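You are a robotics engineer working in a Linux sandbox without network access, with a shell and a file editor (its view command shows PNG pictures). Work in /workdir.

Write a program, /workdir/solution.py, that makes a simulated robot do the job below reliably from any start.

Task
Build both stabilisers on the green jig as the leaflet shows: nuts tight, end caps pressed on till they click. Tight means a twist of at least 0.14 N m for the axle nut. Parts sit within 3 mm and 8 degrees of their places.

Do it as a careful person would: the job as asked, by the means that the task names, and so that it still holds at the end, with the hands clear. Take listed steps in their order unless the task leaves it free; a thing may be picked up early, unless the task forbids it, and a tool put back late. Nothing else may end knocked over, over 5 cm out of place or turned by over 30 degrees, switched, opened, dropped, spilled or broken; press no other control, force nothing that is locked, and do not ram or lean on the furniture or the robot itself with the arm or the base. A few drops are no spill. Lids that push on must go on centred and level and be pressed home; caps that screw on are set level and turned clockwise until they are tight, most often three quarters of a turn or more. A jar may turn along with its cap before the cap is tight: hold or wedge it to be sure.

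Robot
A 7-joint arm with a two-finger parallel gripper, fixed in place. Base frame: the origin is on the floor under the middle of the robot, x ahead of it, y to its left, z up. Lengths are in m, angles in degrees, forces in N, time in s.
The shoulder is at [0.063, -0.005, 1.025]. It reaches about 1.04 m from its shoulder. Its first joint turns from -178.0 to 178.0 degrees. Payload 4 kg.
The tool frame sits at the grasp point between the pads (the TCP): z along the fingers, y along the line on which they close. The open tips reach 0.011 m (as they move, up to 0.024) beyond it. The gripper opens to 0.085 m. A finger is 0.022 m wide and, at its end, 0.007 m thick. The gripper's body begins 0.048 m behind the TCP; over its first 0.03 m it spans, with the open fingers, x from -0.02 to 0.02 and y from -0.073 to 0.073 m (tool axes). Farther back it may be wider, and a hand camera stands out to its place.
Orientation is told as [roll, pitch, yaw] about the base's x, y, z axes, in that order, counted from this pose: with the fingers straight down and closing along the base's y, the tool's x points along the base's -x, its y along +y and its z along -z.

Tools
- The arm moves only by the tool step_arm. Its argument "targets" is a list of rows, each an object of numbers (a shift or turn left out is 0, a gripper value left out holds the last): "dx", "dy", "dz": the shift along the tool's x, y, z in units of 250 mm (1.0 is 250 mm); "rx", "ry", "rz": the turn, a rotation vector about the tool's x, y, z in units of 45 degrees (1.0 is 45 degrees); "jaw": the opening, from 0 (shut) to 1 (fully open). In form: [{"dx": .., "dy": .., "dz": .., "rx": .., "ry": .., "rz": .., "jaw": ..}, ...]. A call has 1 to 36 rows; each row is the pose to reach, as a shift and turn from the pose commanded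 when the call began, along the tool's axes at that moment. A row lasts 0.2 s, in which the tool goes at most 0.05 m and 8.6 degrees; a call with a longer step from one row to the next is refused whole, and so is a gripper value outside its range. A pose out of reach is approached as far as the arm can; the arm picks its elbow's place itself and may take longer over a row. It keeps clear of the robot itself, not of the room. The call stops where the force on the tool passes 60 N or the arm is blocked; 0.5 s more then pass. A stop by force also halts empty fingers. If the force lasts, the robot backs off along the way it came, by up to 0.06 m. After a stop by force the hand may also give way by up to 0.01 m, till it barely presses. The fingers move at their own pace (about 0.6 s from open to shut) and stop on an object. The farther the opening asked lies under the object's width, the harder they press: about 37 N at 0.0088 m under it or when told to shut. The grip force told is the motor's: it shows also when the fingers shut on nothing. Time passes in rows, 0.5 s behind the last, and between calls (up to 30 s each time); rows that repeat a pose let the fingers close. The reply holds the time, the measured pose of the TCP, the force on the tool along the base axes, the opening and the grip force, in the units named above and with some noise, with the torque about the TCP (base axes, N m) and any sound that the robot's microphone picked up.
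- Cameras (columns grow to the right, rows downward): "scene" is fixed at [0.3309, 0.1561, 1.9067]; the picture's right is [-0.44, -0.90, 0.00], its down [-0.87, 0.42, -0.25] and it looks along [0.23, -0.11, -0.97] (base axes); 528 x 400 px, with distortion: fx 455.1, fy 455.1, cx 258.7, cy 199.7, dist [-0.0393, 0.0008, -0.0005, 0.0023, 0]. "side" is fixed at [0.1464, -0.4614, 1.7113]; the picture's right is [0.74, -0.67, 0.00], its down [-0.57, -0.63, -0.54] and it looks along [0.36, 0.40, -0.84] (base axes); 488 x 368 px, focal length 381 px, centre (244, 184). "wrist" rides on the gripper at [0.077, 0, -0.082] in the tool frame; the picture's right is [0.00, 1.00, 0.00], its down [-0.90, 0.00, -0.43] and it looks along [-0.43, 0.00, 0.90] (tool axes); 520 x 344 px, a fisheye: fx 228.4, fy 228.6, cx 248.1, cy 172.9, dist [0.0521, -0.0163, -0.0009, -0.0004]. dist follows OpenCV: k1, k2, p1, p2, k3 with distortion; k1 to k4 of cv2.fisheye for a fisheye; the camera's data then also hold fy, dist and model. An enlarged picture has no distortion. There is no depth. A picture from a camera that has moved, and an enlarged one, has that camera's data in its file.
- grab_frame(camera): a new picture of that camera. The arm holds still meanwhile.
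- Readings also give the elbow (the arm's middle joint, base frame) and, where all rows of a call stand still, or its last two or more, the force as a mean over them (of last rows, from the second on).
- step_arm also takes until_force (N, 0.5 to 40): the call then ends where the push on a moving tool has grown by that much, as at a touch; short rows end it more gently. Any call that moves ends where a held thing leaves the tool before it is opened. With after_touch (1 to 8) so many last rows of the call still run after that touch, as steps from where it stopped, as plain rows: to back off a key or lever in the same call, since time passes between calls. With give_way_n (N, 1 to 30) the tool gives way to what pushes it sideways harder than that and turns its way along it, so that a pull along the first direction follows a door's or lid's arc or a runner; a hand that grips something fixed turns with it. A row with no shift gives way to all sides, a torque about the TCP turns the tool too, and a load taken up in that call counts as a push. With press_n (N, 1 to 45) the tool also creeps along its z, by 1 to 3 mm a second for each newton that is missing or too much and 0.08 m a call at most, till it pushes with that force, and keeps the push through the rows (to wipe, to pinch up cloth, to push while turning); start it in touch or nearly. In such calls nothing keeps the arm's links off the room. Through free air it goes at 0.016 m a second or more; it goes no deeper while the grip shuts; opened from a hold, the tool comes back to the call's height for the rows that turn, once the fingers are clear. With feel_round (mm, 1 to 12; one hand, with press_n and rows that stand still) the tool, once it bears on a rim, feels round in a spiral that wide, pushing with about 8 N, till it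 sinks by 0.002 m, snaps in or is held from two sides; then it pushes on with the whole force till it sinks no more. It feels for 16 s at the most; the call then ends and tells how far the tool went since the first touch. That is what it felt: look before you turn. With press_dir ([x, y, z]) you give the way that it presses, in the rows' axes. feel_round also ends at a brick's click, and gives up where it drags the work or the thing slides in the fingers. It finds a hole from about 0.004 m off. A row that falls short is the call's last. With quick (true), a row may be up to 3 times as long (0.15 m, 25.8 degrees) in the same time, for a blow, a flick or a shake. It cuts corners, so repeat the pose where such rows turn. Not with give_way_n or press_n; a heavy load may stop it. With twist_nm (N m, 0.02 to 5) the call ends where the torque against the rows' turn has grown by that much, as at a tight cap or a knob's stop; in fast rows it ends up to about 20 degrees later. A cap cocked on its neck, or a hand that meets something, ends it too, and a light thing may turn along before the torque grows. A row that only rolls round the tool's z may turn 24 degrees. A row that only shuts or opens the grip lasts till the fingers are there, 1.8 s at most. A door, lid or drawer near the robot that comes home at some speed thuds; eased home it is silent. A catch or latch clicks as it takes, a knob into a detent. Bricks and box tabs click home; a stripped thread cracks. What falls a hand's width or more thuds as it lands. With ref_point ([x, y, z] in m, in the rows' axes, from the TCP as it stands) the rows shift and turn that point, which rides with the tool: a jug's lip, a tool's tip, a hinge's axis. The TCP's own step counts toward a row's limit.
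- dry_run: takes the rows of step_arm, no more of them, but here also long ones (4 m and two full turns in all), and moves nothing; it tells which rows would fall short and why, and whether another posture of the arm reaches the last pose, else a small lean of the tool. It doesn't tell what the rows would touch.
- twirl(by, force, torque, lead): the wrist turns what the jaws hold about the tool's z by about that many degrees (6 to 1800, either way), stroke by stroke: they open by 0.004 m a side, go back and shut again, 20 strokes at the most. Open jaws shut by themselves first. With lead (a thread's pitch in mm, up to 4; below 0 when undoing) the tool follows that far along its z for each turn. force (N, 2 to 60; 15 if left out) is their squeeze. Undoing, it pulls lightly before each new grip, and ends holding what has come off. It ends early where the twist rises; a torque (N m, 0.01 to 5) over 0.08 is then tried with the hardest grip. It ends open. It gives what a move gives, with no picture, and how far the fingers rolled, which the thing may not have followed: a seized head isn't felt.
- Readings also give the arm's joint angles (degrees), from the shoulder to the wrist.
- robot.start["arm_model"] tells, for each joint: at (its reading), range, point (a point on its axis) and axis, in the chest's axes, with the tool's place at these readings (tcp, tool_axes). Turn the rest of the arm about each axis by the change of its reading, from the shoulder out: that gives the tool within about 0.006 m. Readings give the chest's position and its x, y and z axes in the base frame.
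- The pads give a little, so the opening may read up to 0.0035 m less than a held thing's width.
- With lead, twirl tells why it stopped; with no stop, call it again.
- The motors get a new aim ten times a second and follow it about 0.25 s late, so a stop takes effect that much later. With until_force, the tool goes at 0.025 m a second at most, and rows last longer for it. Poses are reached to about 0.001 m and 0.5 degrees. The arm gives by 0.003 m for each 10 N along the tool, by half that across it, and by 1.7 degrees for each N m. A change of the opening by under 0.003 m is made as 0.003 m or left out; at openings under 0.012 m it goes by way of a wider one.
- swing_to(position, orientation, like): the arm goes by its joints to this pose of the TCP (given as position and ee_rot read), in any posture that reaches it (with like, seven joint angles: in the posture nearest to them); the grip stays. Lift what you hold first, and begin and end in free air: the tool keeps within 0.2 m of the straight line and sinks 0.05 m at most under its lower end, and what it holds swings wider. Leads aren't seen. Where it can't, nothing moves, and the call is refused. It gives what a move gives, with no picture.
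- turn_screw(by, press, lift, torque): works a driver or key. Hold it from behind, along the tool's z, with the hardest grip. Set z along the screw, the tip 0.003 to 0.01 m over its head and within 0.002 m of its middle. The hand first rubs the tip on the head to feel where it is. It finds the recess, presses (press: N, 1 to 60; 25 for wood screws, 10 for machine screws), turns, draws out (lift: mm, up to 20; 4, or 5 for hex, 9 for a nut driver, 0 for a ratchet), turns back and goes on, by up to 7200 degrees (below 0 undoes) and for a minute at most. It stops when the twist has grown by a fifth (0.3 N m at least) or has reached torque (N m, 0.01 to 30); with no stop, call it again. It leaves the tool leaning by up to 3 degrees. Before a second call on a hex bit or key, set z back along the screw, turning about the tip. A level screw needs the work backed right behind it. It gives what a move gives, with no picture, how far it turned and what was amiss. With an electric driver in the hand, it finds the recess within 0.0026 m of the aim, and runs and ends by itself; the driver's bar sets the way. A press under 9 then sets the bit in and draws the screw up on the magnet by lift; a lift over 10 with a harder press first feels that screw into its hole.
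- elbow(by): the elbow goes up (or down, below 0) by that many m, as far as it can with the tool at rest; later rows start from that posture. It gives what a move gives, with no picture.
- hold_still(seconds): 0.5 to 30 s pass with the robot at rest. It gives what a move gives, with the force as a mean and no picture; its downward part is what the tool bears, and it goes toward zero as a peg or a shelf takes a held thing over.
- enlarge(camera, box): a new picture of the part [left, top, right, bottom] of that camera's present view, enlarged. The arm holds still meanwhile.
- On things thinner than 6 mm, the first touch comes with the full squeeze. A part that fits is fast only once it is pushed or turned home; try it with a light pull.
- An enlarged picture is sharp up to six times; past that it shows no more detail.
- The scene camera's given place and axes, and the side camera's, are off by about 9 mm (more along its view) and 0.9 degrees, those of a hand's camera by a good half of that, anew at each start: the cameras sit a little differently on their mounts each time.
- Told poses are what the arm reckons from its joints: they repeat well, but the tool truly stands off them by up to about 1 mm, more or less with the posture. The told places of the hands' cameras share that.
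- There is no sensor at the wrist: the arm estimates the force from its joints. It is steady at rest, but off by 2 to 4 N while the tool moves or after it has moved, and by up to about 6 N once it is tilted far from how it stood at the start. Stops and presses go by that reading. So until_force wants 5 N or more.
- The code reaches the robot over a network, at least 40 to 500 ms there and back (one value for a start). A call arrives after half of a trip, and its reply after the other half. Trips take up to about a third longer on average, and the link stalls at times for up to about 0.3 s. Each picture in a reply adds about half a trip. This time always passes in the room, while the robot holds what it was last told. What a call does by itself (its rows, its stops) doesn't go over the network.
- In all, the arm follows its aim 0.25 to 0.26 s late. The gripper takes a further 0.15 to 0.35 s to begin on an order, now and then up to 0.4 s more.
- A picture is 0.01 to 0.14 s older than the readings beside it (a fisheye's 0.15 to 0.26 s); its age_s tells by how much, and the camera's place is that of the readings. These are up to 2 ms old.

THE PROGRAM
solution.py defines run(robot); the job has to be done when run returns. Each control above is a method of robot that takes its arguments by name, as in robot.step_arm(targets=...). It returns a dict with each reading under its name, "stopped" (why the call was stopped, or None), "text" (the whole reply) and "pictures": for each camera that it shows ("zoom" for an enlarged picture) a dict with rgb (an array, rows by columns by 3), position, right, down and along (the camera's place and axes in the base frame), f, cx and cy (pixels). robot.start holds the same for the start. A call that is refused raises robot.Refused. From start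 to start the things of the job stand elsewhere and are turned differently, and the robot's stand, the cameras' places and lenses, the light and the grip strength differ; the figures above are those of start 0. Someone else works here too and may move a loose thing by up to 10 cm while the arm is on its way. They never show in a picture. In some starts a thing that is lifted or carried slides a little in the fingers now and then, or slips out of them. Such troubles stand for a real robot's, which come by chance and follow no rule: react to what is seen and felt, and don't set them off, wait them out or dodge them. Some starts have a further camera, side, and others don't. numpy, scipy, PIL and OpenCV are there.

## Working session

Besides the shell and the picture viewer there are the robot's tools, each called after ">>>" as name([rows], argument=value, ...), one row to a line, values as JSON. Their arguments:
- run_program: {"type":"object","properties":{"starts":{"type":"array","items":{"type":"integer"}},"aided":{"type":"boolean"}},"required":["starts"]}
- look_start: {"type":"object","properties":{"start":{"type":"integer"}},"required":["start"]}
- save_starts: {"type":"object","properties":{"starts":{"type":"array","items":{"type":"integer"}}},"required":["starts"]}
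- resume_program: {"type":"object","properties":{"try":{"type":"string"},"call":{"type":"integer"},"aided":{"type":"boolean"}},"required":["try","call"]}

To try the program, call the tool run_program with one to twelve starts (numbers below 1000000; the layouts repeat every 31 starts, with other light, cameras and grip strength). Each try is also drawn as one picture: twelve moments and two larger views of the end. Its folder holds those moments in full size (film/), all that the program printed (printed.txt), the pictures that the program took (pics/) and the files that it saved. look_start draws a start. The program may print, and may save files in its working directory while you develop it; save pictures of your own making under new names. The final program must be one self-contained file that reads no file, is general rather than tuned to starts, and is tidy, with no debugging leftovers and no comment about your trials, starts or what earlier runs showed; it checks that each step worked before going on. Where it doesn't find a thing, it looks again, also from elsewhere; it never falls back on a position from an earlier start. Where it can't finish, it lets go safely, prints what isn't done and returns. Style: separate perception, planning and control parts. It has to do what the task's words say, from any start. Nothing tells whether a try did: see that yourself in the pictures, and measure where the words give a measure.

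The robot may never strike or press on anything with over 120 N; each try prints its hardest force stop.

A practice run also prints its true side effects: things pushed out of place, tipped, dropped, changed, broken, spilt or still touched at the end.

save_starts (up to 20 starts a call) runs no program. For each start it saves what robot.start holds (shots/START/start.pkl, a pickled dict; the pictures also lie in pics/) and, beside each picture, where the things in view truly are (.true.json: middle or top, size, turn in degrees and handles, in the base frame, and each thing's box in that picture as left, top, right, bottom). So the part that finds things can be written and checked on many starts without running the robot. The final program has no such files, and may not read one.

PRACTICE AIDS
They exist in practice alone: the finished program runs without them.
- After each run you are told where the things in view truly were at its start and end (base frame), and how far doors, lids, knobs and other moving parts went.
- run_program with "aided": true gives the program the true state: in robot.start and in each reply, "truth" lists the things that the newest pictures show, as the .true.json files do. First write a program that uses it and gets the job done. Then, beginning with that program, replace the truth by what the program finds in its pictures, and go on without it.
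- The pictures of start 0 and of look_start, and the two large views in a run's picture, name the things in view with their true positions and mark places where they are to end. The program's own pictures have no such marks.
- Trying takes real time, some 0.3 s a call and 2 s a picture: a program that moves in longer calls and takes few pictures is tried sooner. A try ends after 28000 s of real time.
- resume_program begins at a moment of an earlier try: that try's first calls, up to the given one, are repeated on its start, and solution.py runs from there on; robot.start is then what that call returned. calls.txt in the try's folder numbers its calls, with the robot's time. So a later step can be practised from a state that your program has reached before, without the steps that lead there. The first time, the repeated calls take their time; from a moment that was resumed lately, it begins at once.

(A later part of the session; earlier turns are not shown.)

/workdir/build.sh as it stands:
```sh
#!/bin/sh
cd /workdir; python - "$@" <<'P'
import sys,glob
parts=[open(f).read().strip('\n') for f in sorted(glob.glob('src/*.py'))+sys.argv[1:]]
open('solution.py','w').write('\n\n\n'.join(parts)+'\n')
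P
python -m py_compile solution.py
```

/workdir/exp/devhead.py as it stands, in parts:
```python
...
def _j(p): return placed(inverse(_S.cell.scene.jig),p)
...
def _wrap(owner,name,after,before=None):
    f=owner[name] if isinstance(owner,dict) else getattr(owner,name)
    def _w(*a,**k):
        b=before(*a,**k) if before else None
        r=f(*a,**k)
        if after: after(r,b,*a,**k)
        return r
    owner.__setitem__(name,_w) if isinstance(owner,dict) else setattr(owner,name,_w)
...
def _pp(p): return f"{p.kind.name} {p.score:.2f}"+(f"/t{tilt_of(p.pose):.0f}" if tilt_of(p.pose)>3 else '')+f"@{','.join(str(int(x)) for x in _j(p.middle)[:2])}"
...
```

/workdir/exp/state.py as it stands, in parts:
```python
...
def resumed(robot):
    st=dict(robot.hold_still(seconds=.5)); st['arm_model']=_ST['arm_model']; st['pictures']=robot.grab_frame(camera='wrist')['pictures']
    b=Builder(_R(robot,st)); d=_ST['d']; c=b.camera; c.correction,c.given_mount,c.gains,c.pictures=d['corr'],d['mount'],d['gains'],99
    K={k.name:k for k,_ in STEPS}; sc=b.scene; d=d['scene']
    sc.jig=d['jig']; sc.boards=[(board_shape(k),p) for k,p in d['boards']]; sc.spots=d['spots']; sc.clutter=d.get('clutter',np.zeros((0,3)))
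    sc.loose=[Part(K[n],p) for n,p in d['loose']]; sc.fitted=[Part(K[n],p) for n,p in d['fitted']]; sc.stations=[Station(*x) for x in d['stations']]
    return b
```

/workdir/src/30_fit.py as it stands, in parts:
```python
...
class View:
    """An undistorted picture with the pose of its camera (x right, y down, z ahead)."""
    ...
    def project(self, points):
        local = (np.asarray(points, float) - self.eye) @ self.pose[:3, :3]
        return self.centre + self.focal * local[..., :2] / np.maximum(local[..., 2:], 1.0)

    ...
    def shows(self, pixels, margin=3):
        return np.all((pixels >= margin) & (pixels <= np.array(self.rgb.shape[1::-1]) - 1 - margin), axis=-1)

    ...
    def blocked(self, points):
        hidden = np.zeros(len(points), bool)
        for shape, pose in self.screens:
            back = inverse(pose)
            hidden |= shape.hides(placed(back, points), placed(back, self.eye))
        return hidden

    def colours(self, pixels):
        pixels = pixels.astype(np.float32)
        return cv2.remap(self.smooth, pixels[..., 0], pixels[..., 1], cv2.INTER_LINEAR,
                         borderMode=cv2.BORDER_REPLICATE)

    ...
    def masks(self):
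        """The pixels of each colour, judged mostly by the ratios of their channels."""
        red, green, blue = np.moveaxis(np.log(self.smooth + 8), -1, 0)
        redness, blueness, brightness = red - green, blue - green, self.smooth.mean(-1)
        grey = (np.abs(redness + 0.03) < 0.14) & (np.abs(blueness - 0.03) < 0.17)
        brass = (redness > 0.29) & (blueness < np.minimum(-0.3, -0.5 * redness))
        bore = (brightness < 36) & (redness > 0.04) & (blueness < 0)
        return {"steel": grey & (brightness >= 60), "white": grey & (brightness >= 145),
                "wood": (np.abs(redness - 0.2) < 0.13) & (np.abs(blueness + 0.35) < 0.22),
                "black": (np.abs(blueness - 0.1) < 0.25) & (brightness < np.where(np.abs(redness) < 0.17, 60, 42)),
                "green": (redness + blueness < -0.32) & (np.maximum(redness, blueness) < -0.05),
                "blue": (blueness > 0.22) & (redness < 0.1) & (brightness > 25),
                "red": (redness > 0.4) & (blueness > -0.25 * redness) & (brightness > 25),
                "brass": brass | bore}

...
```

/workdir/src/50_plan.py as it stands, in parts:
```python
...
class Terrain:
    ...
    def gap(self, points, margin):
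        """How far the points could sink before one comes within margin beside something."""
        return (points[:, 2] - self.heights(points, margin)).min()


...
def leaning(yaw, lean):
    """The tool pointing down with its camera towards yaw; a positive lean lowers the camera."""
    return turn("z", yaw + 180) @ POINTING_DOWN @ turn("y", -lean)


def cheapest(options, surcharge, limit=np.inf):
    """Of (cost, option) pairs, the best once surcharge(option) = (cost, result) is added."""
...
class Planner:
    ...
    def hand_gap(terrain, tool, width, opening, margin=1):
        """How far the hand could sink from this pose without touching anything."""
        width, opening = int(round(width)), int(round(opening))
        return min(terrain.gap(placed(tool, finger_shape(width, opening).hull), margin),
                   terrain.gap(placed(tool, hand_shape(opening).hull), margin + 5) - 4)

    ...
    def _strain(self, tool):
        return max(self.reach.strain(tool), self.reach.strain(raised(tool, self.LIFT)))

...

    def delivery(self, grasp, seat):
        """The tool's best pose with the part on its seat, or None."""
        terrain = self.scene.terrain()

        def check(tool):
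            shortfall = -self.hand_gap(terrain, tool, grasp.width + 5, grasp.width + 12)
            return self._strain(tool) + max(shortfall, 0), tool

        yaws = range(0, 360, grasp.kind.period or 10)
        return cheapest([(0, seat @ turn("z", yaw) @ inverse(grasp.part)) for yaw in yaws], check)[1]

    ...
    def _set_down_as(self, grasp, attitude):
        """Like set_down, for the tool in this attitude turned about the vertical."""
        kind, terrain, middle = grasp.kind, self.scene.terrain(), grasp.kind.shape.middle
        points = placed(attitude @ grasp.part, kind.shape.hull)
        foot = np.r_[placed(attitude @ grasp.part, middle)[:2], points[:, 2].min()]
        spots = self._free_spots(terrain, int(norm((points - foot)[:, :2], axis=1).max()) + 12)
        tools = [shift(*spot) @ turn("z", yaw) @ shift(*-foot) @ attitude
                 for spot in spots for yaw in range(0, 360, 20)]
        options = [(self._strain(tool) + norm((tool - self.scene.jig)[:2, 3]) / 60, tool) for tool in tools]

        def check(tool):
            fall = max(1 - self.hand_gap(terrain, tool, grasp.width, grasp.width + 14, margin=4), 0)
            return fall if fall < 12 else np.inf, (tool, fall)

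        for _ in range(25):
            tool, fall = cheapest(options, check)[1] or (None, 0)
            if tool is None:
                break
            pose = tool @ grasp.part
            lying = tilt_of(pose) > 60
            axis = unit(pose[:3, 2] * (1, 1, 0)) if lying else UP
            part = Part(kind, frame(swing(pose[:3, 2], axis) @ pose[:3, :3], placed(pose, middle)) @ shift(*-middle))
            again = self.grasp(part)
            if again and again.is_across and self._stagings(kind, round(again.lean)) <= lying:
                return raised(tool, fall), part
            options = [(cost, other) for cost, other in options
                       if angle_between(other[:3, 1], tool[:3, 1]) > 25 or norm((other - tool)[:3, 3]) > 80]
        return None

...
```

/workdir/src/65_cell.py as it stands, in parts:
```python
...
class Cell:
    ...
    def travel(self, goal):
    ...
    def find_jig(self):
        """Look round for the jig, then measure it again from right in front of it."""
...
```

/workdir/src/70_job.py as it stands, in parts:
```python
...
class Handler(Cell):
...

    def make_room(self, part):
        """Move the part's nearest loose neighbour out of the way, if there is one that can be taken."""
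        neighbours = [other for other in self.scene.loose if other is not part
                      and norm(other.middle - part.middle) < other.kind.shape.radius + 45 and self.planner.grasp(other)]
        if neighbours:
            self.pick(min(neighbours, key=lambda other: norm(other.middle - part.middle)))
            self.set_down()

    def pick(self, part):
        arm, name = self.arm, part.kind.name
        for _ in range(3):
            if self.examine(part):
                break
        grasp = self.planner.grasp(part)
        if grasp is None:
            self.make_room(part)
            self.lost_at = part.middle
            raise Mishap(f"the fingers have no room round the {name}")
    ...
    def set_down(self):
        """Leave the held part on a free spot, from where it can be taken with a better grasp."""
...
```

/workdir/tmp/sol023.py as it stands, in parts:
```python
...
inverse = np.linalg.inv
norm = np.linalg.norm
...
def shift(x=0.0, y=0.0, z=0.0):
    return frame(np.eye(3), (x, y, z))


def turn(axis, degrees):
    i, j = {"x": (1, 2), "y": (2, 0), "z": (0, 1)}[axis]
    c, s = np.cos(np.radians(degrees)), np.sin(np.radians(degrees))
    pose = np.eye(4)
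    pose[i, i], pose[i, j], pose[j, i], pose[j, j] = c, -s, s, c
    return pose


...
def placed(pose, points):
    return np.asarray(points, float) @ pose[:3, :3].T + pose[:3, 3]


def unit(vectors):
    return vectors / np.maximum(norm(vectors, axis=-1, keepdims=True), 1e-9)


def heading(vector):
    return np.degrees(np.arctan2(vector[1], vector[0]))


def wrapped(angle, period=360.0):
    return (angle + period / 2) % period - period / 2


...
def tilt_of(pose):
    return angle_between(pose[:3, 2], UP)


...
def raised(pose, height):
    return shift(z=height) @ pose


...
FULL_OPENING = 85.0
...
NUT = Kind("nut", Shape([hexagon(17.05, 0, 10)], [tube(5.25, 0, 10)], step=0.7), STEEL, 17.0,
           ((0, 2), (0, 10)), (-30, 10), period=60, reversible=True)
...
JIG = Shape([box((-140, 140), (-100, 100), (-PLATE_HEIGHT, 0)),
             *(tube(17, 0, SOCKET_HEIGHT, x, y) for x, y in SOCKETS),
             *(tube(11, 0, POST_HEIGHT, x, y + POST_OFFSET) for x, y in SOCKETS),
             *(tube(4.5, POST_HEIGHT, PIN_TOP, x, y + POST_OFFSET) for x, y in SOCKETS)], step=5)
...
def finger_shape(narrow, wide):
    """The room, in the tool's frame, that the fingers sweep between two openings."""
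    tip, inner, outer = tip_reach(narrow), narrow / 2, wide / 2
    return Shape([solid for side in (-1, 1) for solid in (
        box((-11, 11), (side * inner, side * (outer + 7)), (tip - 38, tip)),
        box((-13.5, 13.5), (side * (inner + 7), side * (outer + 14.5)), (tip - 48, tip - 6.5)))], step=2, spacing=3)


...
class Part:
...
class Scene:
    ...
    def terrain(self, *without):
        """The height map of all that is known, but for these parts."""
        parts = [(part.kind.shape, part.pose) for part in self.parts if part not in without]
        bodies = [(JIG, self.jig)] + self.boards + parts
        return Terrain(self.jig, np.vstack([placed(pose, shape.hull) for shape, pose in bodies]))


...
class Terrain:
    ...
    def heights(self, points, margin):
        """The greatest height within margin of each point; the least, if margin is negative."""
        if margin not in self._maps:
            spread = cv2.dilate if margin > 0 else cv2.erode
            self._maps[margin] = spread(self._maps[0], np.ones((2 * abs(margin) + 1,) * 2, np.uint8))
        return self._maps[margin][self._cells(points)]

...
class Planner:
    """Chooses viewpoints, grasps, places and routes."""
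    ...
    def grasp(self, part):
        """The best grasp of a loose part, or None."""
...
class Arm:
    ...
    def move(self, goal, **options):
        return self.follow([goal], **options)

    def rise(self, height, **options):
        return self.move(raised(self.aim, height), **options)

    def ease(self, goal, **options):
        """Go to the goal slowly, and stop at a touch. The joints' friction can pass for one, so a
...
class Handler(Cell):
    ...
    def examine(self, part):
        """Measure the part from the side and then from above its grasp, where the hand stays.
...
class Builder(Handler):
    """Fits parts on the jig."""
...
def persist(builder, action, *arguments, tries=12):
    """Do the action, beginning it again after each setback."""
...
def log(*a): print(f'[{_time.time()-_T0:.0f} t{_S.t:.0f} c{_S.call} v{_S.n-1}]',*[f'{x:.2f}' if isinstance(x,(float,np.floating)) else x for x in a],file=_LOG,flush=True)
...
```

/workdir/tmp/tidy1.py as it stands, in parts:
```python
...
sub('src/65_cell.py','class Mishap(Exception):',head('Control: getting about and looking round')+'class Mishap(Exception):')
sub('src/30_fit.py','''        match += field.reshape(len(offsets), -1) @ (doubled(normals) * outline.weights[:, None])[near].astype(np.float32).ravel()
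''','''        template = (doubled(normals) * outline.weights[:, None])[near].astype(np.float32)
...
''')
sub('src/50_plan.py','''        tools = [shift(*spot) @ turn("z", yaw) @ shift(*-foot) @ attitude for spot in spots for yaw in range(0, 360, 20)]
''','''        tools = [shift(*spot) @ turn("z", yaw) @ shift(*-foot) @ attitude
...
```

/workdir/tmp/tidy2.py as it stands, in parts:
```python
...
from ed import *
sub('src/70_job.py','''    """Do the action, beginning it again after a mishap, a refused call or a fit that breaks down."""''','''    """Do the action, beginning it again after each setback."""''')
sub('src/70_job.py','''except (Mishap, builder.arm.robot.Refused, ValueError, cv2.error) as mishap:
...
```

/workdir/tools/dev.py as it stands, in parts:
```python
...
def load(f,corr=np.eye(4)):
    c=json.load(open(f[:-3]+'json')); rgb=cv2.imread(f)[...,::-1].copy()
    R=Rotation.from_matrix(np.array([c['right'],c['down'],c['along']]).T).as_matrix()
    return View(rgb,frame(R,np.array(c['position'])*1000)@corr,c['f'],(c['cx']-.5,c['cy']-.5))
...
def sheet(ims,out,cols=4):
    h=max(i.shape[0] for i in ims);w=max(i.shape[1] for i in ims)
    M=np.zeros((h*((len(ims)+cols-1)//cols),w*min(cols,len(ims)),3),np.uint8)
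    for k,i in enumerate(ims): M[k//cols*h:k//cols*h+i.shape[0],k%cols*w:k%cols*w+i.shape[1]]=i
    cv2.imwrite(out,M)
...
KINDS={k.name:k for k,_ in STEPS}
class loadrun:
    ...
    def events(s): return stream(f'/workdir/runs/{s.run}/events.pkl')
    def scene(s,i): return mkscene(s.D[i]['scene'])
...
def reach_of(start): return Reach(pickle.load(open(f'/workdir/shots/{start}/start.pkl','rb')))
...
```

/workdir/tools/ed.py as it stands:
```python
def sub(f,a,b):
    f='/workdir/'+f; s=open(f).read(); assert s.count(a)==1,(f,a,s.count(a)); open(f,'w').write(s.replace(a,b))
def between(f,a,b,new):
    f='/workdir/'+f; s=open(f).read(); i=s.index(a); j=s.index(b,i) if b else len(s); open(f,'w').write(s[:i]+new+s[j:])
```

View /workdir/tmp/a.png

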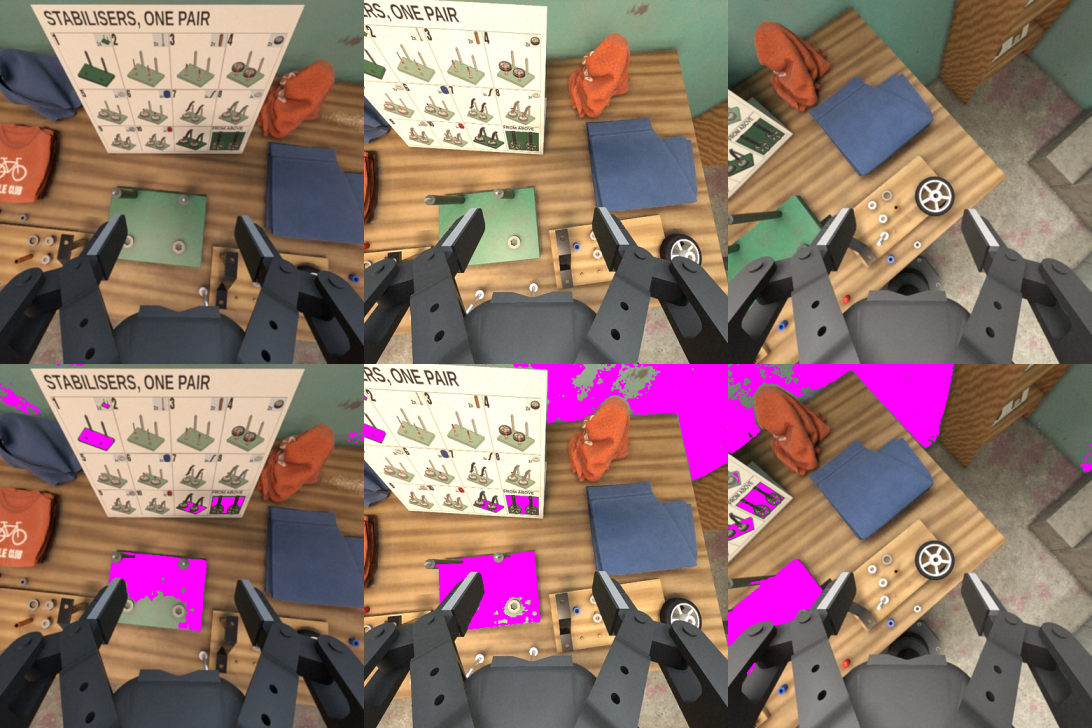

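```bash
cd /workdir && cat > tmp/gr.py <<'E'
exec(open('/workdir/tools/dev.py').read())
out=[]
for d in sorted(glob.glob('/workdir/runs/01[78]_*')+glob.glob('/workdir/runs/023_*')):
    r=os.path.basename(d); V=loadrun(r); n=[i for i in range(len(V)) if V.D[i]['tag']=='sight_sockets']
    if r.endswith('107'): continue
    b=V.D[-1]['scene']['jig']; v=V[n[0]-1]; row=[]
    for P,q in ((placed(b,list(itertools.product(range(-50,51,5),range(-80,60,5),[0]))),5),(V.D[-1]['scene']['spots'],95)):
        px=v.project(P); ok=v.shows(px)&~v.blocked(P)&(px[:,1]<380)
        c=np.log(v.colours(px[ok][None])[0]+8); R,B=c[:,0]-c[:,1],c[:,2]-c[:,1]
        row+=[np.percentile(-(k*R+B)/np.hypot(k,1),q) for k in (1,1.4,2)]+[np.percentile(R,100-q),np.percentile(B,95)]
    out.append(row)
out=np.array(out); print(len(out)); print(np.sort(out,0)[[0,1,2,-3,-2,-1]],out.mean(0),out.std(0),sep='\n')
E
python tmp/gr.py
```

```text
35
[[-0.03 -0.07 -0.12 -0.35 -0.3   0.06 -0.01 -0.08  0.02 -0.36]
 [ 0.01 -0.03 -0.08 -0.34 -0.29  0.08  0.01 -0.07  0.04 -0.33]
 [ 0.02  0.   -0.01 -0.31 -0.29  0.09  0.01 -0.06  0.04 -0.31]
 [ 0.42  0.42  0.4   0.07 -0.04  0.15  0.07  0.02  0.23 -0.04]
 [ 0.42  0.42  0.42  0.22 -0.03  0.15  0.09  0.02  0.24 -0.03]
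 [ 0.43  0.44  0.43  0.22  0.04  0.16  0.09  0.03  0.24 -0.03]]
[ 0.26  0.26  0.24 -0.17 -0.19  0.11  0.04 -0.02  0.16 -0.22]
[0.13 0.14 0.14 0.14 0.07 0.02 0.02 0.03 0.06 0.08]
```

```bash
cd /workdir && cat > tmp/e1.py <<'E'
import sys; sys.path.insert(0,'tools')
from ed import *
sub('src/30_fit.py','''"green": (redness + blueness < -0.32) & (np.maximum(redness, blueness) < -0.05),''','''"green": (2 * redness + blueness < -0.27) & (np.maximum(redness, blueness) < 0.07),''')
E
python tmp/e1.py; cat > tmp/jg2.py <<'E'
exec(open('/workdir/tools/dev.py').read())
ims=[]
for d in sorted(glob.glob('/workdir/runs/01[78]_*')+glob.glob('/workdir/runs/023_*'))[int(sys.argv[1])::2]:
    r=os.path.basename(d); V=loadrun(r); n=[i for i in range(len(V)) if V.D[i]['tag']=='sight_sockets']
    b=V.D[-1]['scene']['jig']; o=[]
    for i in range(n[0]):
      v=V[i]; P=placed(b,JIG.hull); s=v.shows(v.project(P)).mean(); o.append(f"| {s:.1f}:")
      for g in [(1,1,1)]+[(1.1,1,.88),(.9,1,1.12)]*int(s>.95):
        a=find_jig(View(v.rgb*np.float32(g),v.pose,v.focal,v.centre,v.tool,v.screens))
        o.append('-' if a is None else f"{norm((a-b)[:3,3]):.0f}")
    print(r[9:],*o,end=' ;; ')
E
python tmp/jg2.py 0 > tmp/o0 & python tmp/jg2.py 1 > tmp/o1; wait; cat tmp/o0 tmp/o1
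```

```text
31 | 1.0: 8 7 9 ;; 33 | 0.7: - | 1.0: 11 11 11 ;; 37 | 1.0: 7 7 7 ;; 41 | 0.8: 7 ;; 46 | 0.7: 22 ;; 50 | 0.5: - | 1.0: 10 10 10 ;; 33 | 0.7: - | 1.0: 12 11 12 ;; 35 | 0.6: 12 ;; 40 | 0.9: - | 1.0: 7 6 7 ;; 43 | 0.8: - | 1.0: 12 12 12 | 0.0: - | 1.0: 9 9 9 ;; 47 | 0.7: - | 1.0: 3 3 3 ;; 50 | 0.5: - | 1.0: 10 10 11 ;; 100 | 0.6: 6 ;; 106 | 0.7: 42 ;; 108 | 0.7: - | 1.0: 8 8 8 ;; 112 | 0.5: - | 1.0: 6 6 6 ;; 94 | 0.7: - | 1.0: 7 7 7 ;; 98 | 0.4: 38 ;; 32 | 0.7: - | 1.0: 14 14 14 ;; 36 | 0.4: - | 1.0: 11 11 11 ;; 38 | 0.6: - ;; 45 | 0.4: - | 1.0: 10 10 10 ;; 49 | 1.0: 8 8 8 ;; 75 | 0.7: 27 ;; 34 | 0.7: - ;; 39 | 1.0: 12 12 13 | 1.0: 17 18 23 ;; 42 | 0.6: - | 1.0: 8 9 8 | 0.0: - | 1.0: 6 5 6 ;; 44 | 0.7: 10 ;; 48 | 1.0: 4 5 4 ;; 77 | 0.7: - | 1.0: 6 6 6 ;; 103 | 0.8: 35 ;; 107 | 0.5: - ;; 111 | 1.0: 7 6 7 | 1.0: 6 6 6 ;; 93 | 1.0: 2 2 3 ;; 95 | 0.7: - | 1.0: 10 10 10 | 0.0: - | 1.0: 7 7 7 ;; 99 | 1.0: 11 11 12 ;; 
```

```bash
cd /workdir && cat > tmp/mc.py <<'E'
exec(open('/workdir/tools/dev.py').read())
# random landings of dropped small parts; saves those without a grasp
seed=int(sys.argv[1]); rng=np.random.default_rng(seed); bad=[]; N=Counter(); t=time.time()
runs=[os.path.basename(d) for d in sorted(glob.glob('/workdir/runs/023_*')) if not d.endswith('107')][seed%2::2]
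for r in runs:
    V=loadrun(r); R=reach_of(int(r.split('start')[1])%31); E=V.events()
    for a,b in zip(E,E[1:]):
        if a['what']!='pinpoint' or b['what']!='held' or not KINDS[a['kind']].is_small: continue
        k=KINDS[a['kind']]; sc=V.scene(b['views'][0]); T=sc.terrain(); P=Planner(R,sc); n=0
        while n<8:
            u=rng.random()**1.5; xy=(1-u)*a['pose'][:2,3]+u*b['pose'][:2,3]+rng.normal(0,40,2)
            lying=rng.random()<{'bush':.85,'washer':0,'spacer':.35,'nut':.25,'cap':.5}[k.name]
            pose=turn('z',rng.random()*360)@turn('y',90*lying); pts=placed(pose,k.shape.hull); pose=shift(*xy,-pts[:,2].min())@pose
            h=T.heights(placed(pose,k.shape.hull),0)
            if placed(inverse(sc.jig),pose[:3,3])[1]<-255 or np.ptp(h)>1 and (h>h.max()-1).mean()<.6: continue
            p=Part(k,raised(pose,h.max())); n+=1; N[k.name]+=1
            if P.grasp(p) is None: bad.append((r,b['views'][0],k.name,p.pose)); print(r[9:],k.name,'L'*lying,placed(inverse(sc.jig),p.middle).round().astype(int),end='; ',flush=True)
        if time.time()-t>500: break
print(); print(N,sum(N.values()),len(bad)); pickle.dump(bad,open(f'tmp/bad{seed}.pkl','wb'))
E
python tmp/mc.py 0 > tmp/o0 & python tmp/mc.py 1 > tmp/o1; wait; cat tmp/o0 tmp/o1 | tr -s ' '
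```

```text
Still running in the background as job /tmp/bash_jobs.1000/b3c9e78c4f25 (pid 8519).
```

```bash
cat /tmp/bash_jobs.1000/b3c9e78c4f25/stdout | cut -c1-3500
```

```text
100 washer [-308 -21 -21]; 100 washer [-223 7 -21]; 100 washer [-188 -16 -21]; 100 washer [155 11 -21]; 100 spacer [ -59 -116 -16]; 100 washer [-129 -116 -21]; 106 washer [-234 -85 -9]; 106 washer [-284 -100 -9]; 106 spacer L [152 -60 -12]; 111 bush [-177 -65 9]; 111 bush L [-150 -54 -15]; 
Counter({'bush': 64, 'washer': 64, 'spacer': 32, 'nut': 24, 'cap': 8}) 192 11
103 bush L [-155 -85 -15]; 103 washer [123 -97 1]; 103 washer [223 -73 -9]; 103 washer [161 -15 -21]; 103 spacer [ 66 146 -16]; 103 spacer [ 3 136 -16]; 103 spacer [ 72 163 -16]; 103 washer [-157 -37 -21]; 103 nut [-68 -79 5]; 103 nut L [-160 -68 -13]; 103 cap [151 93 -13]; 103 cap L [ 7 -30 9]; 108 bush [-216 -53 9]; 108 washer [ 122 -120 -21]; 108 washer [ 153 -119 -21]; 108 washer [200 -19 -21]; 108 spacer [75 30 6]; 108 washer [-18 -2 1]; 98 bush L [-244 10 -15]; 
Counter({'bush': 56, 'washer': 56, 'spacer': 56, 'cap': 32, 'nut': 16}) 216 19
```

```bash
cd /workdir && cat > tmp/e1.py <<'E'
import sys; sys.path.insert(0,'tools')
from ed import *
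sub('src/50_plan.py','''    def delivery(self, grasp, seat):''','''    def _pushers(self, part, way):
        """The ways to set the finger tips behind the part: (cost, (tool, opening)). Shut fingers
        push together. Of open ones that are held askew, the lower one gets into narrow gaps."""
        points = placed(part.pose, part.kind.shape.hull)
        ground, height = points[:, 2].min(), np.ptp(points[:, 2])
        behind = part.middle + (((points - part.middle) @ way).min() - 3) * way
        hands = [(0, 0), (0, -20), (0, 20), (int(FULL_OPENING), -12), (int(FULL_OPENING), 12)]
        for yaw, lean, (opening, skew) in itertools.product(range(0, 360, 90), range(-45, 31, 15), hands):
            attitude = leaning(heading(way) + yaw, lean) @ turn("x", skew)
            fingers = placed(attitude, finger_shape(opening, opening).hull)
            for lift in (1.0, min(0.6 * height, 7.0)):
                tips = fingers[fingers[:, 2] < fingers[:, 2].min() + height - lift]
                front = (tips @ way).max()
                nose = tips[tips @ way > front - 3].mean(0)
                offset = behind - nose - (front - nose @ way) * way
                tool = shift(*offset[:2], ground + lift - tips[:, 2].min()) @ attitude
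                yield self._strain(tool) + abs(lean) / 8 + abs(skew) / 4 + lift + 3 * (yaw % 180 == 0), (tool, opening)

    def push(self, part):
        """How to slide a hemmed-in part to where it can be grasped: the tool's poses at both ends
        and the jaws' opening; or None."""
        scene = self.scene
        terrain, points = scene.terrain(part), placed(part.pose, part.kind.shape.hull)

        def check(move):
            steps = [shift(*step) for step in np.linspace(0, move, int(norm(move) / 8) + 2)]
            moved = Part(part.kind, steps[-2] @ part.pose)

            def crowding(pusher):
                tool, opening = pusher
                free = all(self.hand_gap(terrain, step @ tool, opening, opening) > 0.6 for step in steps)
                return self._strain(steps[-1] @ tool) if free else np.inf, (tool, steps[-1] @ tool, opening)

            on_bench = min(norm(scene.spots - moved.middle, axis=1)) < 60 or points[:, 2].min() > scene.bench + 8
            if not on_bench or any(terrain.gap(placed(step, points), -2) < -2 for step in steps):
                return np.inf, None
            cost, push = cheapest(self._pushers(part, unit(move)), crowding)
            return cost if push and self.grasp(moved) else np.inf, push

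        ways = [(scene.jig @ turn("z", yaw))[:3, 0] for yaw in range(0, 360, 15)]
        return cheapest([(length, length * way) for length in (25, 45, 70, 100) for way in ways], check)[1]

    def delivery(self, grasp, seat):''')
between('src/70_job.py','    def make_room(self, part):','    def pick(self, part):','''    def make_room(self, part):
        """Move the part's nearest loose neighbour out of the way, or else push the part into the open."""
        arm, planner = self.arm, self.planner
        neighbours = [other for other in self.scene.loose if other is not part
                      and norm(other.middle - part.middle) < other.kind.shape.radius + 45 and planner.grasp(other)]
        if neighbours:
            self.pick(min(neighbours, key=lambda other: norm(other.middle - part.middle)))
            self.set_down()
        elif push := planner.push(part):
            start, end, opening = push
            self.travel(raised(start, 55))
            arm.move(raised(start, 55), opening=opening, rest=3)
            if arm.ease(start):
                arm.ease(end)
            arm.rise(55, step=15)

''')
sub('src/50_plan.py','''        options = [(self._strain(tool) + norm((tool - self.scene.jig)[:2, 3]) / 60, tool) for tool in tools]
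''','''        ends = np.array([grasp.tool[:2, 3], self.scene.jig[:2, 3]])
        options = [(self._strain(tool) + norm(tool[:2, 3] - ends, axis=1).sum() / 60, tool) for tool in tools]
''')
E
python tmp/e1.py; cat > tmp/pu.py <<'E'
exec(open('/workdir/tools/dev.py').read())
B=pickle.load(open(f'tmp/bad{sys.argv[1]}.pkl','rb'))
if sys.argv[1]=='0':
    e=[e for e in loadrun('023_start100').events() if e['what']=='pinpoint'][-1]; B.append(('023_start100',97,'nut',e['pose']))
for r,n,k,pose in B:
    sc=loadrun(r).scene(n); P=Planner(reach_of(int(r.split('start')[1])%31),sc); p=Part(KINDS[k],pose); t=time.time(); u=P.push(p); J=inverse(sc.jig)
    print(r[9:],k,'L'*int(tilt_of(pose)>45),placed(J,p.middle).round(),f'{time.time()-t:.0f}s',u and ((J@u[1]-J@u[0])[:2,3].round(),u[2],round(180-tilt_of(u[0]))),flush=True)
E
timeout 550 python tmp/pu.py 0 > tmp/o0 2>&1 & timeout 550 python tmp/pu.py 1 > tmp/o1 2>&1; wait; cat tmp/o0 tmp/o1 | tr -s ' '
```

```text
100 washer [-308. -21. -21.] 10s (array([-24., -6.]), 85, 19)
100 washer [-223. 7. -21.] 3s None
100 washer [-188. -16. -21.] 2s None
100 washer [155. 11. -21.] 2s None
100 spacer [ -59. -116. -16.] 4s None
100 washer [-129. -116. -21.] 3s None
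106 washer [-234. -85. -9.] 3s None
106 washer [-284. -100. -9.] 2s None
106 spacer L [152. -60. -12.] 1s None
111 bush [-177. -65. 9.] 2s None
111 bush L [-150. -54. -15.] 1s None
100 nut [157. 98. -16.] 19s (array([ 12., -22.]), 85, 32)
103 bush L [-155. -85. -15.] 46s (array([ -0., -70.]), 0, 0)
103 washer [123. -97. 1.] 4s None
103 washer [223. -73. -9.] 3s None
103 washer [161. -15. -21.] 2s None
103 spacer [ 66. 146. -16.] 0s None
103 spacer [ 3. 136. -16.] 0s None
103 spacer [ 72. 163. -16.] 1s (array([ 87., -50.]), 85, 46)
103 washer [-157. -37. -21.] 2s None
103 nut [-68. -79. 5.] 0s None
103 nut L [-160. -68. -13.] 1s None
103 cap [151. 93. -13.] 3s (array([ 6., -24.]), 85, 19)
103 cap L [ 7. -30. 9.] 2s None
108 bush [-216. -53. 9.] 3s None
108 washer [ 122. -120. -21.] 3s None
108 washer [ 153. -119. -21.] 2s None
108 washer [200. -19. -21.] 3s None
108 spacer [75. 30. 6.] 11s (array([24., -6.]), 0, 36)
108 washer [-18. -2. 1.] 2s None
98 bush L [-244. 10. -15.] 12s (array([24., 6.]), 85, 19)
```

```bash
cd /workdir && cat > tmp/pv.py <<'E'
exec(open('/workdir/tools/dev.py').read())
B=pickle.load(open(f'tmp/bad0.pkl','rb'))+pickle.load(open(f'tmp/bad1.pkl','rb')); ims=[]
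for i,(r,n,k,pose) in enumerate(B):
    sc=loadrun(r).scene(n); R=reach_of(int(r.split('start')[1])%31); p=Part(KINDS[k],pose); T=sc.terrain(); c=placed(inverse(sc.jig),p.middle)
    xs,ys=np.meshgrid(np.arange(-90,90)+c[0],np.arange(90,-90,-1)+c[1]); h=T.heights(placed(sc.jig,np.c_[xs.ravel(),ys.ravel(),0*xs.ravel()]),0).reshape(xs.shape)-sc.bench
    im=cv2.applyColorMap(np.uint8(np.sqrt(np.clip(h,0,160)/160)*255),cv2.COLORMAP_VIRIDIS)
    for q in placed(inverse(sc.jig)@pose,p.kind.shape.hull)-c: im[int(90-q[1]),int(90+q[0])]=(0,0,255)
    s=unit((placed(inverse(sc.jig),R.shoulder)-c)[:2])*80; cv2.line(im,(90+int(s[0]/2),90-int(s[1]/2)),(90+int(s[0]),90-int(s[1])),(255,255,255))
    cv2.putText(im,f'{i} {k} {norm((R.shoulder-p.middle)[:2]):.0f}',(3,12),0,.42,(255,255,255)); im[:,-1]=im[-1]=255; ims.append(im)
sheet(ims,'tmp/a.png',6)
E
python tmp/pv.py
```

```text
(no output)
```

View /workdir/tmp/a.png

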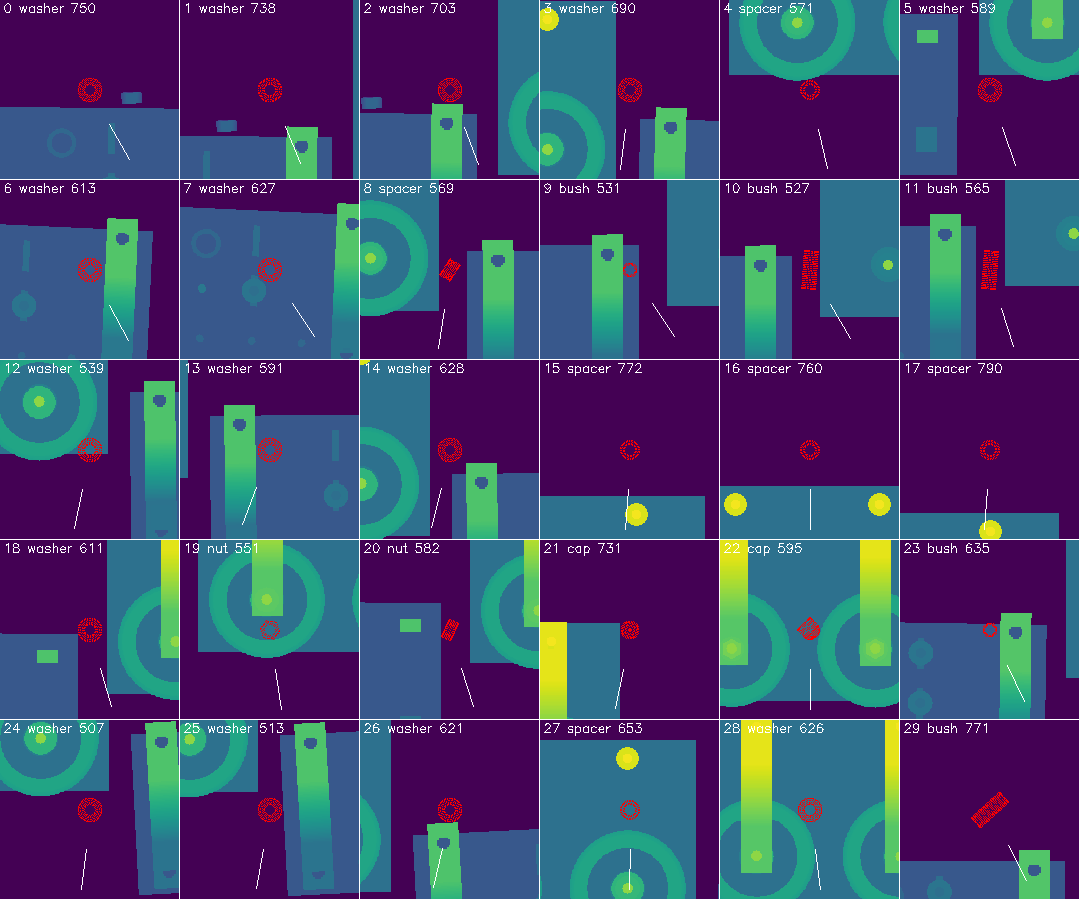

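```bash
cd /workdir && cat > tmp/pu.py <<'E'
exec(open('/workdir/tools/dev.py').read())
if len(sys.argv)>2:
    s=open('src/50_plan.py').read().replace('range(0, 360, 90), range(-45, 31, 15), hands','range(0, 360, 30), range(-50, 31, 10), hands').replace('3 * (yaw % 180 == 0)','abs(wrapped(yaw, 90)) / 2'); exec(s)
B=pickle.load(open(f'tmp/bad0.pkl','rb'))+pickle.load(open(f'tmp/bad1.pkl','rb'))
for i,(r,n,k,pose) in enumerate(B):
    sc=loadrun(r).scene(n); P=Planner(reach_of(int(r.split('start')[1])%31),sc); p=Part(KINDS[k],pose); t=time.time(); J=inverse(sc.jig)
    sc.loose=[o for o in sc.loose if norm(o.middle-p.middle)>=o.kind.shape.radius+45]
    if P.grasp(p): print(i,'nb',end='; '); continue
    u=P.push(p)
    print(i,f'{time.time()-t:.0f}s',u and (*(J@u[1]-J@u[0])[:2,3].round().astype(int).tolist(),u[2],round(180-tilt_of(u[0]))),flush=True,end='; ')
print()
E
timeout 570 python tmp/pu.py 0 > tmp/o0 2>&1 & timeout 570 python tmp/pu.py 1 x > tmp/o1 2>&1; wait; cat tmp/o0; echo; cat tmp/o1 | tr -s ' '
```

```text
0 nb; 1 nb; 2 nb; 3 10s None; 4 5s None; 5 13s None; 6 nb; 7 nb; 8 10s None; 9 nb; 10 11s None; 11 73s (0, -70, 0, 0); 12 nb; 13 nb; 14 10s None; 15 1s None; 16 1s None; 17 3s (87, -50, 85, 46); 18 5s None; 19 2s None; 20 11s None; 21 5s (6, -24, 85, 19); 22 11s None; 23 nb; 24 nb; 25 26s None; 26 nb; 27 18s (24, -6, 0, 36); 28 6s None; 29 17s (24, 6, 85, 19); 

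0 nb; 1 nb; 2 nb; 3 16s None; 4 17s None; 5 19s None; 6 nb; 7 nb; 8 14s None; 9 nb; 10 17s None; 11 76s (0, -70, 0, 0); 12 nb; 13 nb; 14 17s None; 15 2s None; 16 1s None; 17 3s (87, -50, 85, 41); 18 11s None; 19 2s None; 20 15s None; 21 9s (6, -24, 85, 23); 22 17s None; 23 nb; 24 nb; 25 33s None; 26 nb; 27 28s (24, -6, 0, 36); 28 13s None; 29 39s (24, 6, 85, 23); 
```

```bash
cd /workdir && cat tools/mkstate.py exp/e6.py; sed -n '470,478p' runs/023_start100/calls.txt | cut -c1-140
```

```text
exec(open('/workdir/tools/dev.py').read())
import base64
# mkstate.py RUN CALL -> exp/state.py : resumed(robot) gives a Builder in the state of the last picture up to that call
r,c=sys.argv[1],int(sys.argv[2]); d=[d for d in loadrun(r).D if d['call']<=c][-1]; s=int(r.split('start')[1].split('_')[0])
st=pickle.load(open(f'/workdir/shots/{s%31}/start.pkl','rb'))
blob=base64.b64encode(pickle.dumps(dict(d={k:d[k] for k in('scene','corr','mount','gains')},arm_model=st['arm_model'])))
open('/workdir/exp/state.py','w').write(f'''
import base64 as _b64
_ST=_pk.loads(_b64.b64decode({blob!r}))
class _R:
    def __init__(s,r,st): s.r,s.start=r,st
    def __getattr__(s,n): return getattr(s.r,n)
def resumed(robot):
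    st=dict(robot.hold_still(seconds=.5)); st['arm_model']=_ST['arm_model']; st['pictures']=robot.grab_frame(camera='wrist')['pictures']
    b=Builder(_R(robot,st)); d=_ST['d']; c=b.camera; c.correction,c.given_mount,c.gains,c.pictures=d['corr'],d['mount'],d['gains'],99
    K={{k.name:k for k,_ in STEPS}}; sc=b.scene; d=d['scene']
    sc.jig=d['jig']; sc.boards=[(board_shape(k),p) for k,p in d['boards']]; sc.spots=d['spots']; sc.clutter=d.get('clutter',np.zeros((0,3)))
    sc.loose=[Part(K[n],p) for n,p in d['loose']]; sc.fitted=[Part(K[n],p) for n,p in d['fitted']]; sc.stations=[Station(*x) for x in d['stations']]
    return b
''')
print(d['call'],d['tag'],[n for n,_ in d['scene']['loose']],len(d['scene']['fitted']))

def run(robot):
    b=resumed(robot); arm=b.arm; st=b.scene.stations[0]
    b.held=Grasp(WHEEL,None,np.array([[-0.8261964035793075, 0.3743331484869682, 0.4210394241118659, -18.771207252275303], [0.4126964450380905, 0.9108686207422684, -7.010346719199464e-18, 5.684341886080802e-14], [-0.38351159951889424, 0.17376147355185195, -0.9070423382309938, 46.75445981955136], [0.0, 0.0, 0.0, 1.0]]),32,48,29)
    tool=b.hover(st,9.1,89)
    arm.move(raised(tool,100),step=10)
    b.enter(raised(tool,89-9.1))
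    rim=raised(tool,38)
    arm.ease(raised(rim,2))
    for y in np.arange(-1.5,1.6,.5):
      for x in np.arange(-1.5,1.6,.5):
        s=shift(x,y)@rim
        arm.move(raised(arm.aim,s[2,3]+3-arm.aim[2,3]),step=4,touching=True)
        arm.move(raised(s,1.2),step=2,touching=True)
        a=(arm.pose@b.held.part-rim@b.held.part)[:3,3]
        arm.move(raised(s,-3.5),step=1.6,rest=1,touching=True)
        log('peck',x,y,a,(arm.pose@b.held.part-rim@b.held.part)[:3,3],arm.force)
    arm.move(raised(tool,110),step=10)
470 748.0 s step_arm
471 749.1 s hold_still
472 749.2 s enlarge
473 755.6 s step_arm
474 757.3 s step_arm
475 758.4 s hold_still
476 758.5 s enlarge
477 758.7 s enlarge
478 764.9 s step_arm
```

```bash
cd /workdir && python tools/mkstate.py 023_start100 473 && cat >> exp/devhead.py <<'E'
_wrap(Planner,'push',lambda r,b,s,p: log(' push',_pp(p),r and (_j(r[0][:3,3]),_j(r[1][:3,3]),r[2],round(180-tilt_of(r[0])))))
_wrap(G,'find_jig',lambda r,b,v: log('jig',None if r is None else (r[:3,3],round(heading(r[:3,0]),1))))
E
cat > exp/e7.py <<'E'
def _run(robot):
    b=resumed(robot); b.lost_at=b.arm.pose[:3,3]
    Builder.tighten=lambda *a:None
    persist(b,b.fit,NUT,68.1,b.scene.stations[0],tries=4)
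    for p in list(b.scene.loose):
        b.examine(p); keep=b.scene.loose; b.scene.loose=[p]; b.make_room(p); b.scene.loose=keep; b.examine(p)
E
./build.sh exp/devhead.py exp/state.py exp/e7.py
```

```text
472 measure_hold ['cap', 'cap', 'nut'] 14
```

>>> resume_program(try="023_start100", call=473)

```text
start 100: the program ran to its end; ended at 1085 s after 128 calls; force stops 0; side effects: none; picture: runs/024_start100/film.png
truly, at the start (base frame, m): stabiliser jig middle [0.491, 0.52, 0.818], turned -45.0 degrees; axle bolt middle [0.028, 0.804, 0.784], turned 14.0 degrees; brass bush middle [0.168, 0.677, 0.771], turned -46.0 degrees; stabiliser wheel middle [0.107, 0.74, 0.77], turned -46.0 degrees; wide washer middle [0.24, 0.674, 0.762], turned -46.0 degrees; wide washer middle [0.204, 0.64, 0.762], turned -46.0 degrees; spacer middle [0.148, 0.536, 0.746], turned -136.0 degrees; cranked bracket middle [0.277, 0.578, 0.796], turned -46.0 degrees; axle bolt middle [0.616, 0.293, 0.796], turned 85.0 degrees; brass bush middle [0.66, 0.207, 0.771], turned -47.0 degrees; stabiliser wheel middle [0.771, 0.074, 0.767], turned 119.0 degrees; wide washer middle [0.661, 0.279, 0.762], turned -47.0 degrees; wide washer middle [0.625, 0.245, 0.762], turned -47.0 degrees; spacer middle [0.486, 0.209, 0.746], turned 168.0 degrees; cranked bracket middle [0.566, 0.32, 0.796], turned -47.0 degrees; axle nut middle [0.283, 0.689, 0.749], turned -134.0 degrees
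truly, at the end (base frame, m): stabiliser jig middle [0.491, 0.52, 0.818], turned -45.0 degrees; axle bolt middle [0.407, 0.538, 0.807], turned 15.0 degrees; brass bush middle [0.408, 0.538, 0.79], turned -90.0 degrees; stabiliser wheel middle [0.407, 0.538, 0.79], turned -92.0 degrees; wide washer middle [0.407, 0.537, 0.811], turned -45.0 degrees; wide washer middle [0.408, 0.538, 0.829], turned -53.0 degrees; spacer middle [0.408, 0.537, 0.818], turned -145.0 degrees; cranked bracket middle [0.455, 0.585, 0.856], turned -45.0 degrees; axle bolt middle [0.509, 0.436, 0.807], turned 75.0 degrees; brass bush middle [0.509, 0.436, 0.79], turned 2.0 degrees; stabiliser wheel middle [0.509, 0.436, 0.79], turned -166.0 degrees; wide washer middle [0.509, 0.436, 0.811], turned -23.0 degrees; wide washer middle [0.509, 0.435, 0.829], turned -31.0 degrees; spacer middle [0.509, 0.436, 0.818], turned -146.0 degrees; cranked bracket middle [0.557, 0.484, 0.856], turned -45.0 degrees; axle nut middle [0.407, 0.538, 0.844], turned -45.0 degrees
Trying again: the fingers have no room round the nut.
Trying again: the fingers have no room round the nut.
Trying again: the fingers have no room round the nut.
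```

```bash
cd /workdir; cut -c1-200 runs/024*/log.txt
```

```text
[873 t757 c0 v-1] FIT nut left
[878 t760 c4 v1] found 2 views 1 nut 0.52@156,97
[894 t774 c10 v3]  pinpoint nut 0.79@156,97 z -21.17 [ 0.2 -0.1  0.8]
[912 t774 c10 v3]  push nut 0.52@156,97 (array([192.2, 141.4,   2.6]), array([204.7, 119.7,   2.6]), 85, 32)
[932 t801 c15 v3] MISHAP the fingers have no room round the nut
[932 t801 c15 v3] FIT nut left
[937 t804 c19 v5] found 2 views 1 nut 0.83@160,83
[952 t818 c25 v7]  pinpoint nut 0.78@160,83 z -20.69 [-0.1 -0.1  1.3]
[963 t818 c25 v7]  push nut 0.83@160,83 (array([155.1, 103.8,   5.4]), array([161.6,  79.7,   5.4]), 0, 20)
[983 t840 c30 v7] MISHAP the fingers have no room round the nut
[983 t840 c30 v7] FIT nut left
[989 t844 c34 v9] found 2 views 1 nut 0.82@165,65
[998 t851 c40 v11]  pinpoint nut 0.77/t7@165,64 z -22.61 [-0.2 -0.5 -0.7]
[1007 t851 c40 v11]  push nut 0.82/t7@165,64 (array([207.2,  98.3,   5.3]), array([213.7,  74.1,   5.3]), 85, 19)
[1023 t870 c45 v11] MISHAP the fingers have no room round the nut
[1023 t870 c45 v11] FIT nut left
[1027 t873 c49 v13] found 2 views 1 nut 0.85@167,46
[1036 t880 c55 v15]  pinpoint nut 0.85@167,46 z -22.63 [ 0.1 -0.2 -0.6]
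[1047 t890 c60 v15]  picked lean -5.10 [ 7.1 -0.  27.4] op 16.80 23.80 [32.6 69.5 -7.5 33.8  3.7 73.2 40.9]
[1055 t895 c63 v16]  held nut 0.79 [ 0.6  0.3 -0.3  0.  -0.1  0.1]
[1055 t895 c63 v16]   tip 0.39 [0.2 0.7]
[1062 t900 c67 v16]   enter True [ 0.3 -0.1 -4.4] [-0.4  0.2  0. ]
[1068 t902 c68 v16]    said: stopped in row 1: the force on the tool changed by as much as was asked; the commanded pose now lies on the row's line, as far along as the tool got [ 1.3 -1.5  0.6] op 16
[1075 t903 c69 v16]    said: stopped in row 1: the force on the tool changed by as much as was asked; the commanded pose now lies on the row's line, as far along as the tool got [ 1.1  0.6 -0.2] op 16
[1081 t904 c70 v16]   let go at [-72.2 -47.2  76.6] tilt 0.19 [ 1.4  0.4 -3. ]
[1090 t910 c75 v17]   tip 0.34 [0.2 1. ]
[1091 t910 c75 v17]  onbolt nut 0.71 [-0.4 -0.4  9.3 -0.6  0.3  0.2]
[1099 t918 c81 v19]  pinpoint cap 0.88@165,-231 z -21.83 [0.2 0.  0.3]
[1137 t918 c81 v19]  push cap 1.00@165,-231 (array([ 192.4, -231. ,    3.3]), array([ 167.4, -231. ,    3.3]), 0, 0)
[1183 t964 c92 v21]  pinpoint cap 0.26/t26@150,-229 z -16.64 [-9.7 11.8  4.3]
[1183 t964 c92 v21] found 2 views 1 cap 0.79@147,-231
[1184 t964 c92 v21]  pinpoint cap 0.86@147,-230 z -21.78 [0.3 0.3 1.1]
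[1196 t976 c98 v23]  pinpoint cap 0.87@-348,-239 z -21.66 [-0.1 -0.1  0.5]
[1239 t976 c98 v23]  push cap 1.00@-348,-239 (array([-330. , -220.5,    3.5]), array([-347.7, -238.1,    3.5]), 0, 0)
[1280 t1022 c109 v25]  pinpoint cap 0.11/t172@-360,-251 z -19.09 [-17.5  -0.4 -15.3]
[1280 t1022 c109 v25] found 2 views 1 cap 0.77@-362,-252
[1281 t1022 c109 v25]  pinpoint cap 0.83@-362,-252 z -22.08 [-0.2  0.1  0.6]
[1298 t1038 c115 v27]  pinpoint nut 0.87@314,-234 z -21.24 [-0.   0.1  0.7]
[1334 t1038 c115 v27]  push nut 1.00@314,-234 (array([ 291.4, -220.8,    3.9]), array([ 313.1, -233.3,    3.9]), 0, 0)
[1393 t1085 c126 v29]  pinpoint nut 0.08/t57@313,-240 z -21.49 [-5.1 -4.3 -2.5]
[1393 t1085 c126 v29] found 2 views 1 nut 0.81@330,-244
[1393 t1085 c126 v29]  pinpoint nut 0.85@330,-244 z -22.07 [-0.1  0.1 -0.2]
[1393 t1085 c126 v29] END
```

```bash
cd /workdir && cat > tmp/e1.py <<'E'
import sys; sys.path.insert(0,'tools')
from ed import *
between('src/50_plan.py','        def check(move):','    def delivery(','''        def check(move):
            steps = [shift(*step) for step in np.linspace(0, move, int(norm(move) / 8) + 2)]

            def crowding(pusher):
                tool, opening = pusher
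                free = all(self.hand_gap(terrain, step @ tool, opening, opening) > 0.6 for step in steps)
                return self._strain(steps[-1] @ tool) if free else np.inf, (tool, steps[-1] @ tool, opening)

            safe = points[:, 2].min() > scene.bench + 8 or min(norm(scene.spots - part.middle - move, axis=1)) < 35
            if not safe or any(terrain.gap(placed(step, points), -2) < -2 for step in steps):
                return np.inf, None
            cost, push = cheapest(self._pushers(part, unit(move)), crowding)
            outcomes = (Part(part.kind, shift(*share * move) @ part.pose) for share in (0.6, 0.85))
            return cost / 4 if push and all(map(self.grasp, outcomes)) else np.inf, push

        ways = [(scene.jig @ turn("z", yaw))[:3, 0] for yaw in range(0, 360, 15)]
        return cheapest([(length, length * way) for length in (30, 50, 75, 110) for way in ways], check)[1]

''')
E
python tmp/e1.py; cat >> tmp/pu.py <<'E'
e=[e for e in loadrun('023_start100').events() if e['what']=='pinpoint'][-1]; sc=loadrun('023_start100').scene(97); u=Planner(reach_of(7),sc).push(Part(NUT,e['pose'])); print(u and (inverse(sc.jig)@(u[1]-u[0]))[:2,3])
E
sed -i 's/^for i,(r,n,k,pose) in enumerate(B):/for i,(r,n,k,pose) in [(i,B[i]) for i in (11,17,21,27,29)]:/' tmp/pu.py; python tmp/pu.py 0; ./build.sh exp/devhead.py
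```

```text
11 75s (0, 110, 0, 0); 17 3s None; 21 6s (8, -29, 85, 19); 27 11s None; 29 13s (29, 8, 85, 19); 
[ 15.   -25.98]
```

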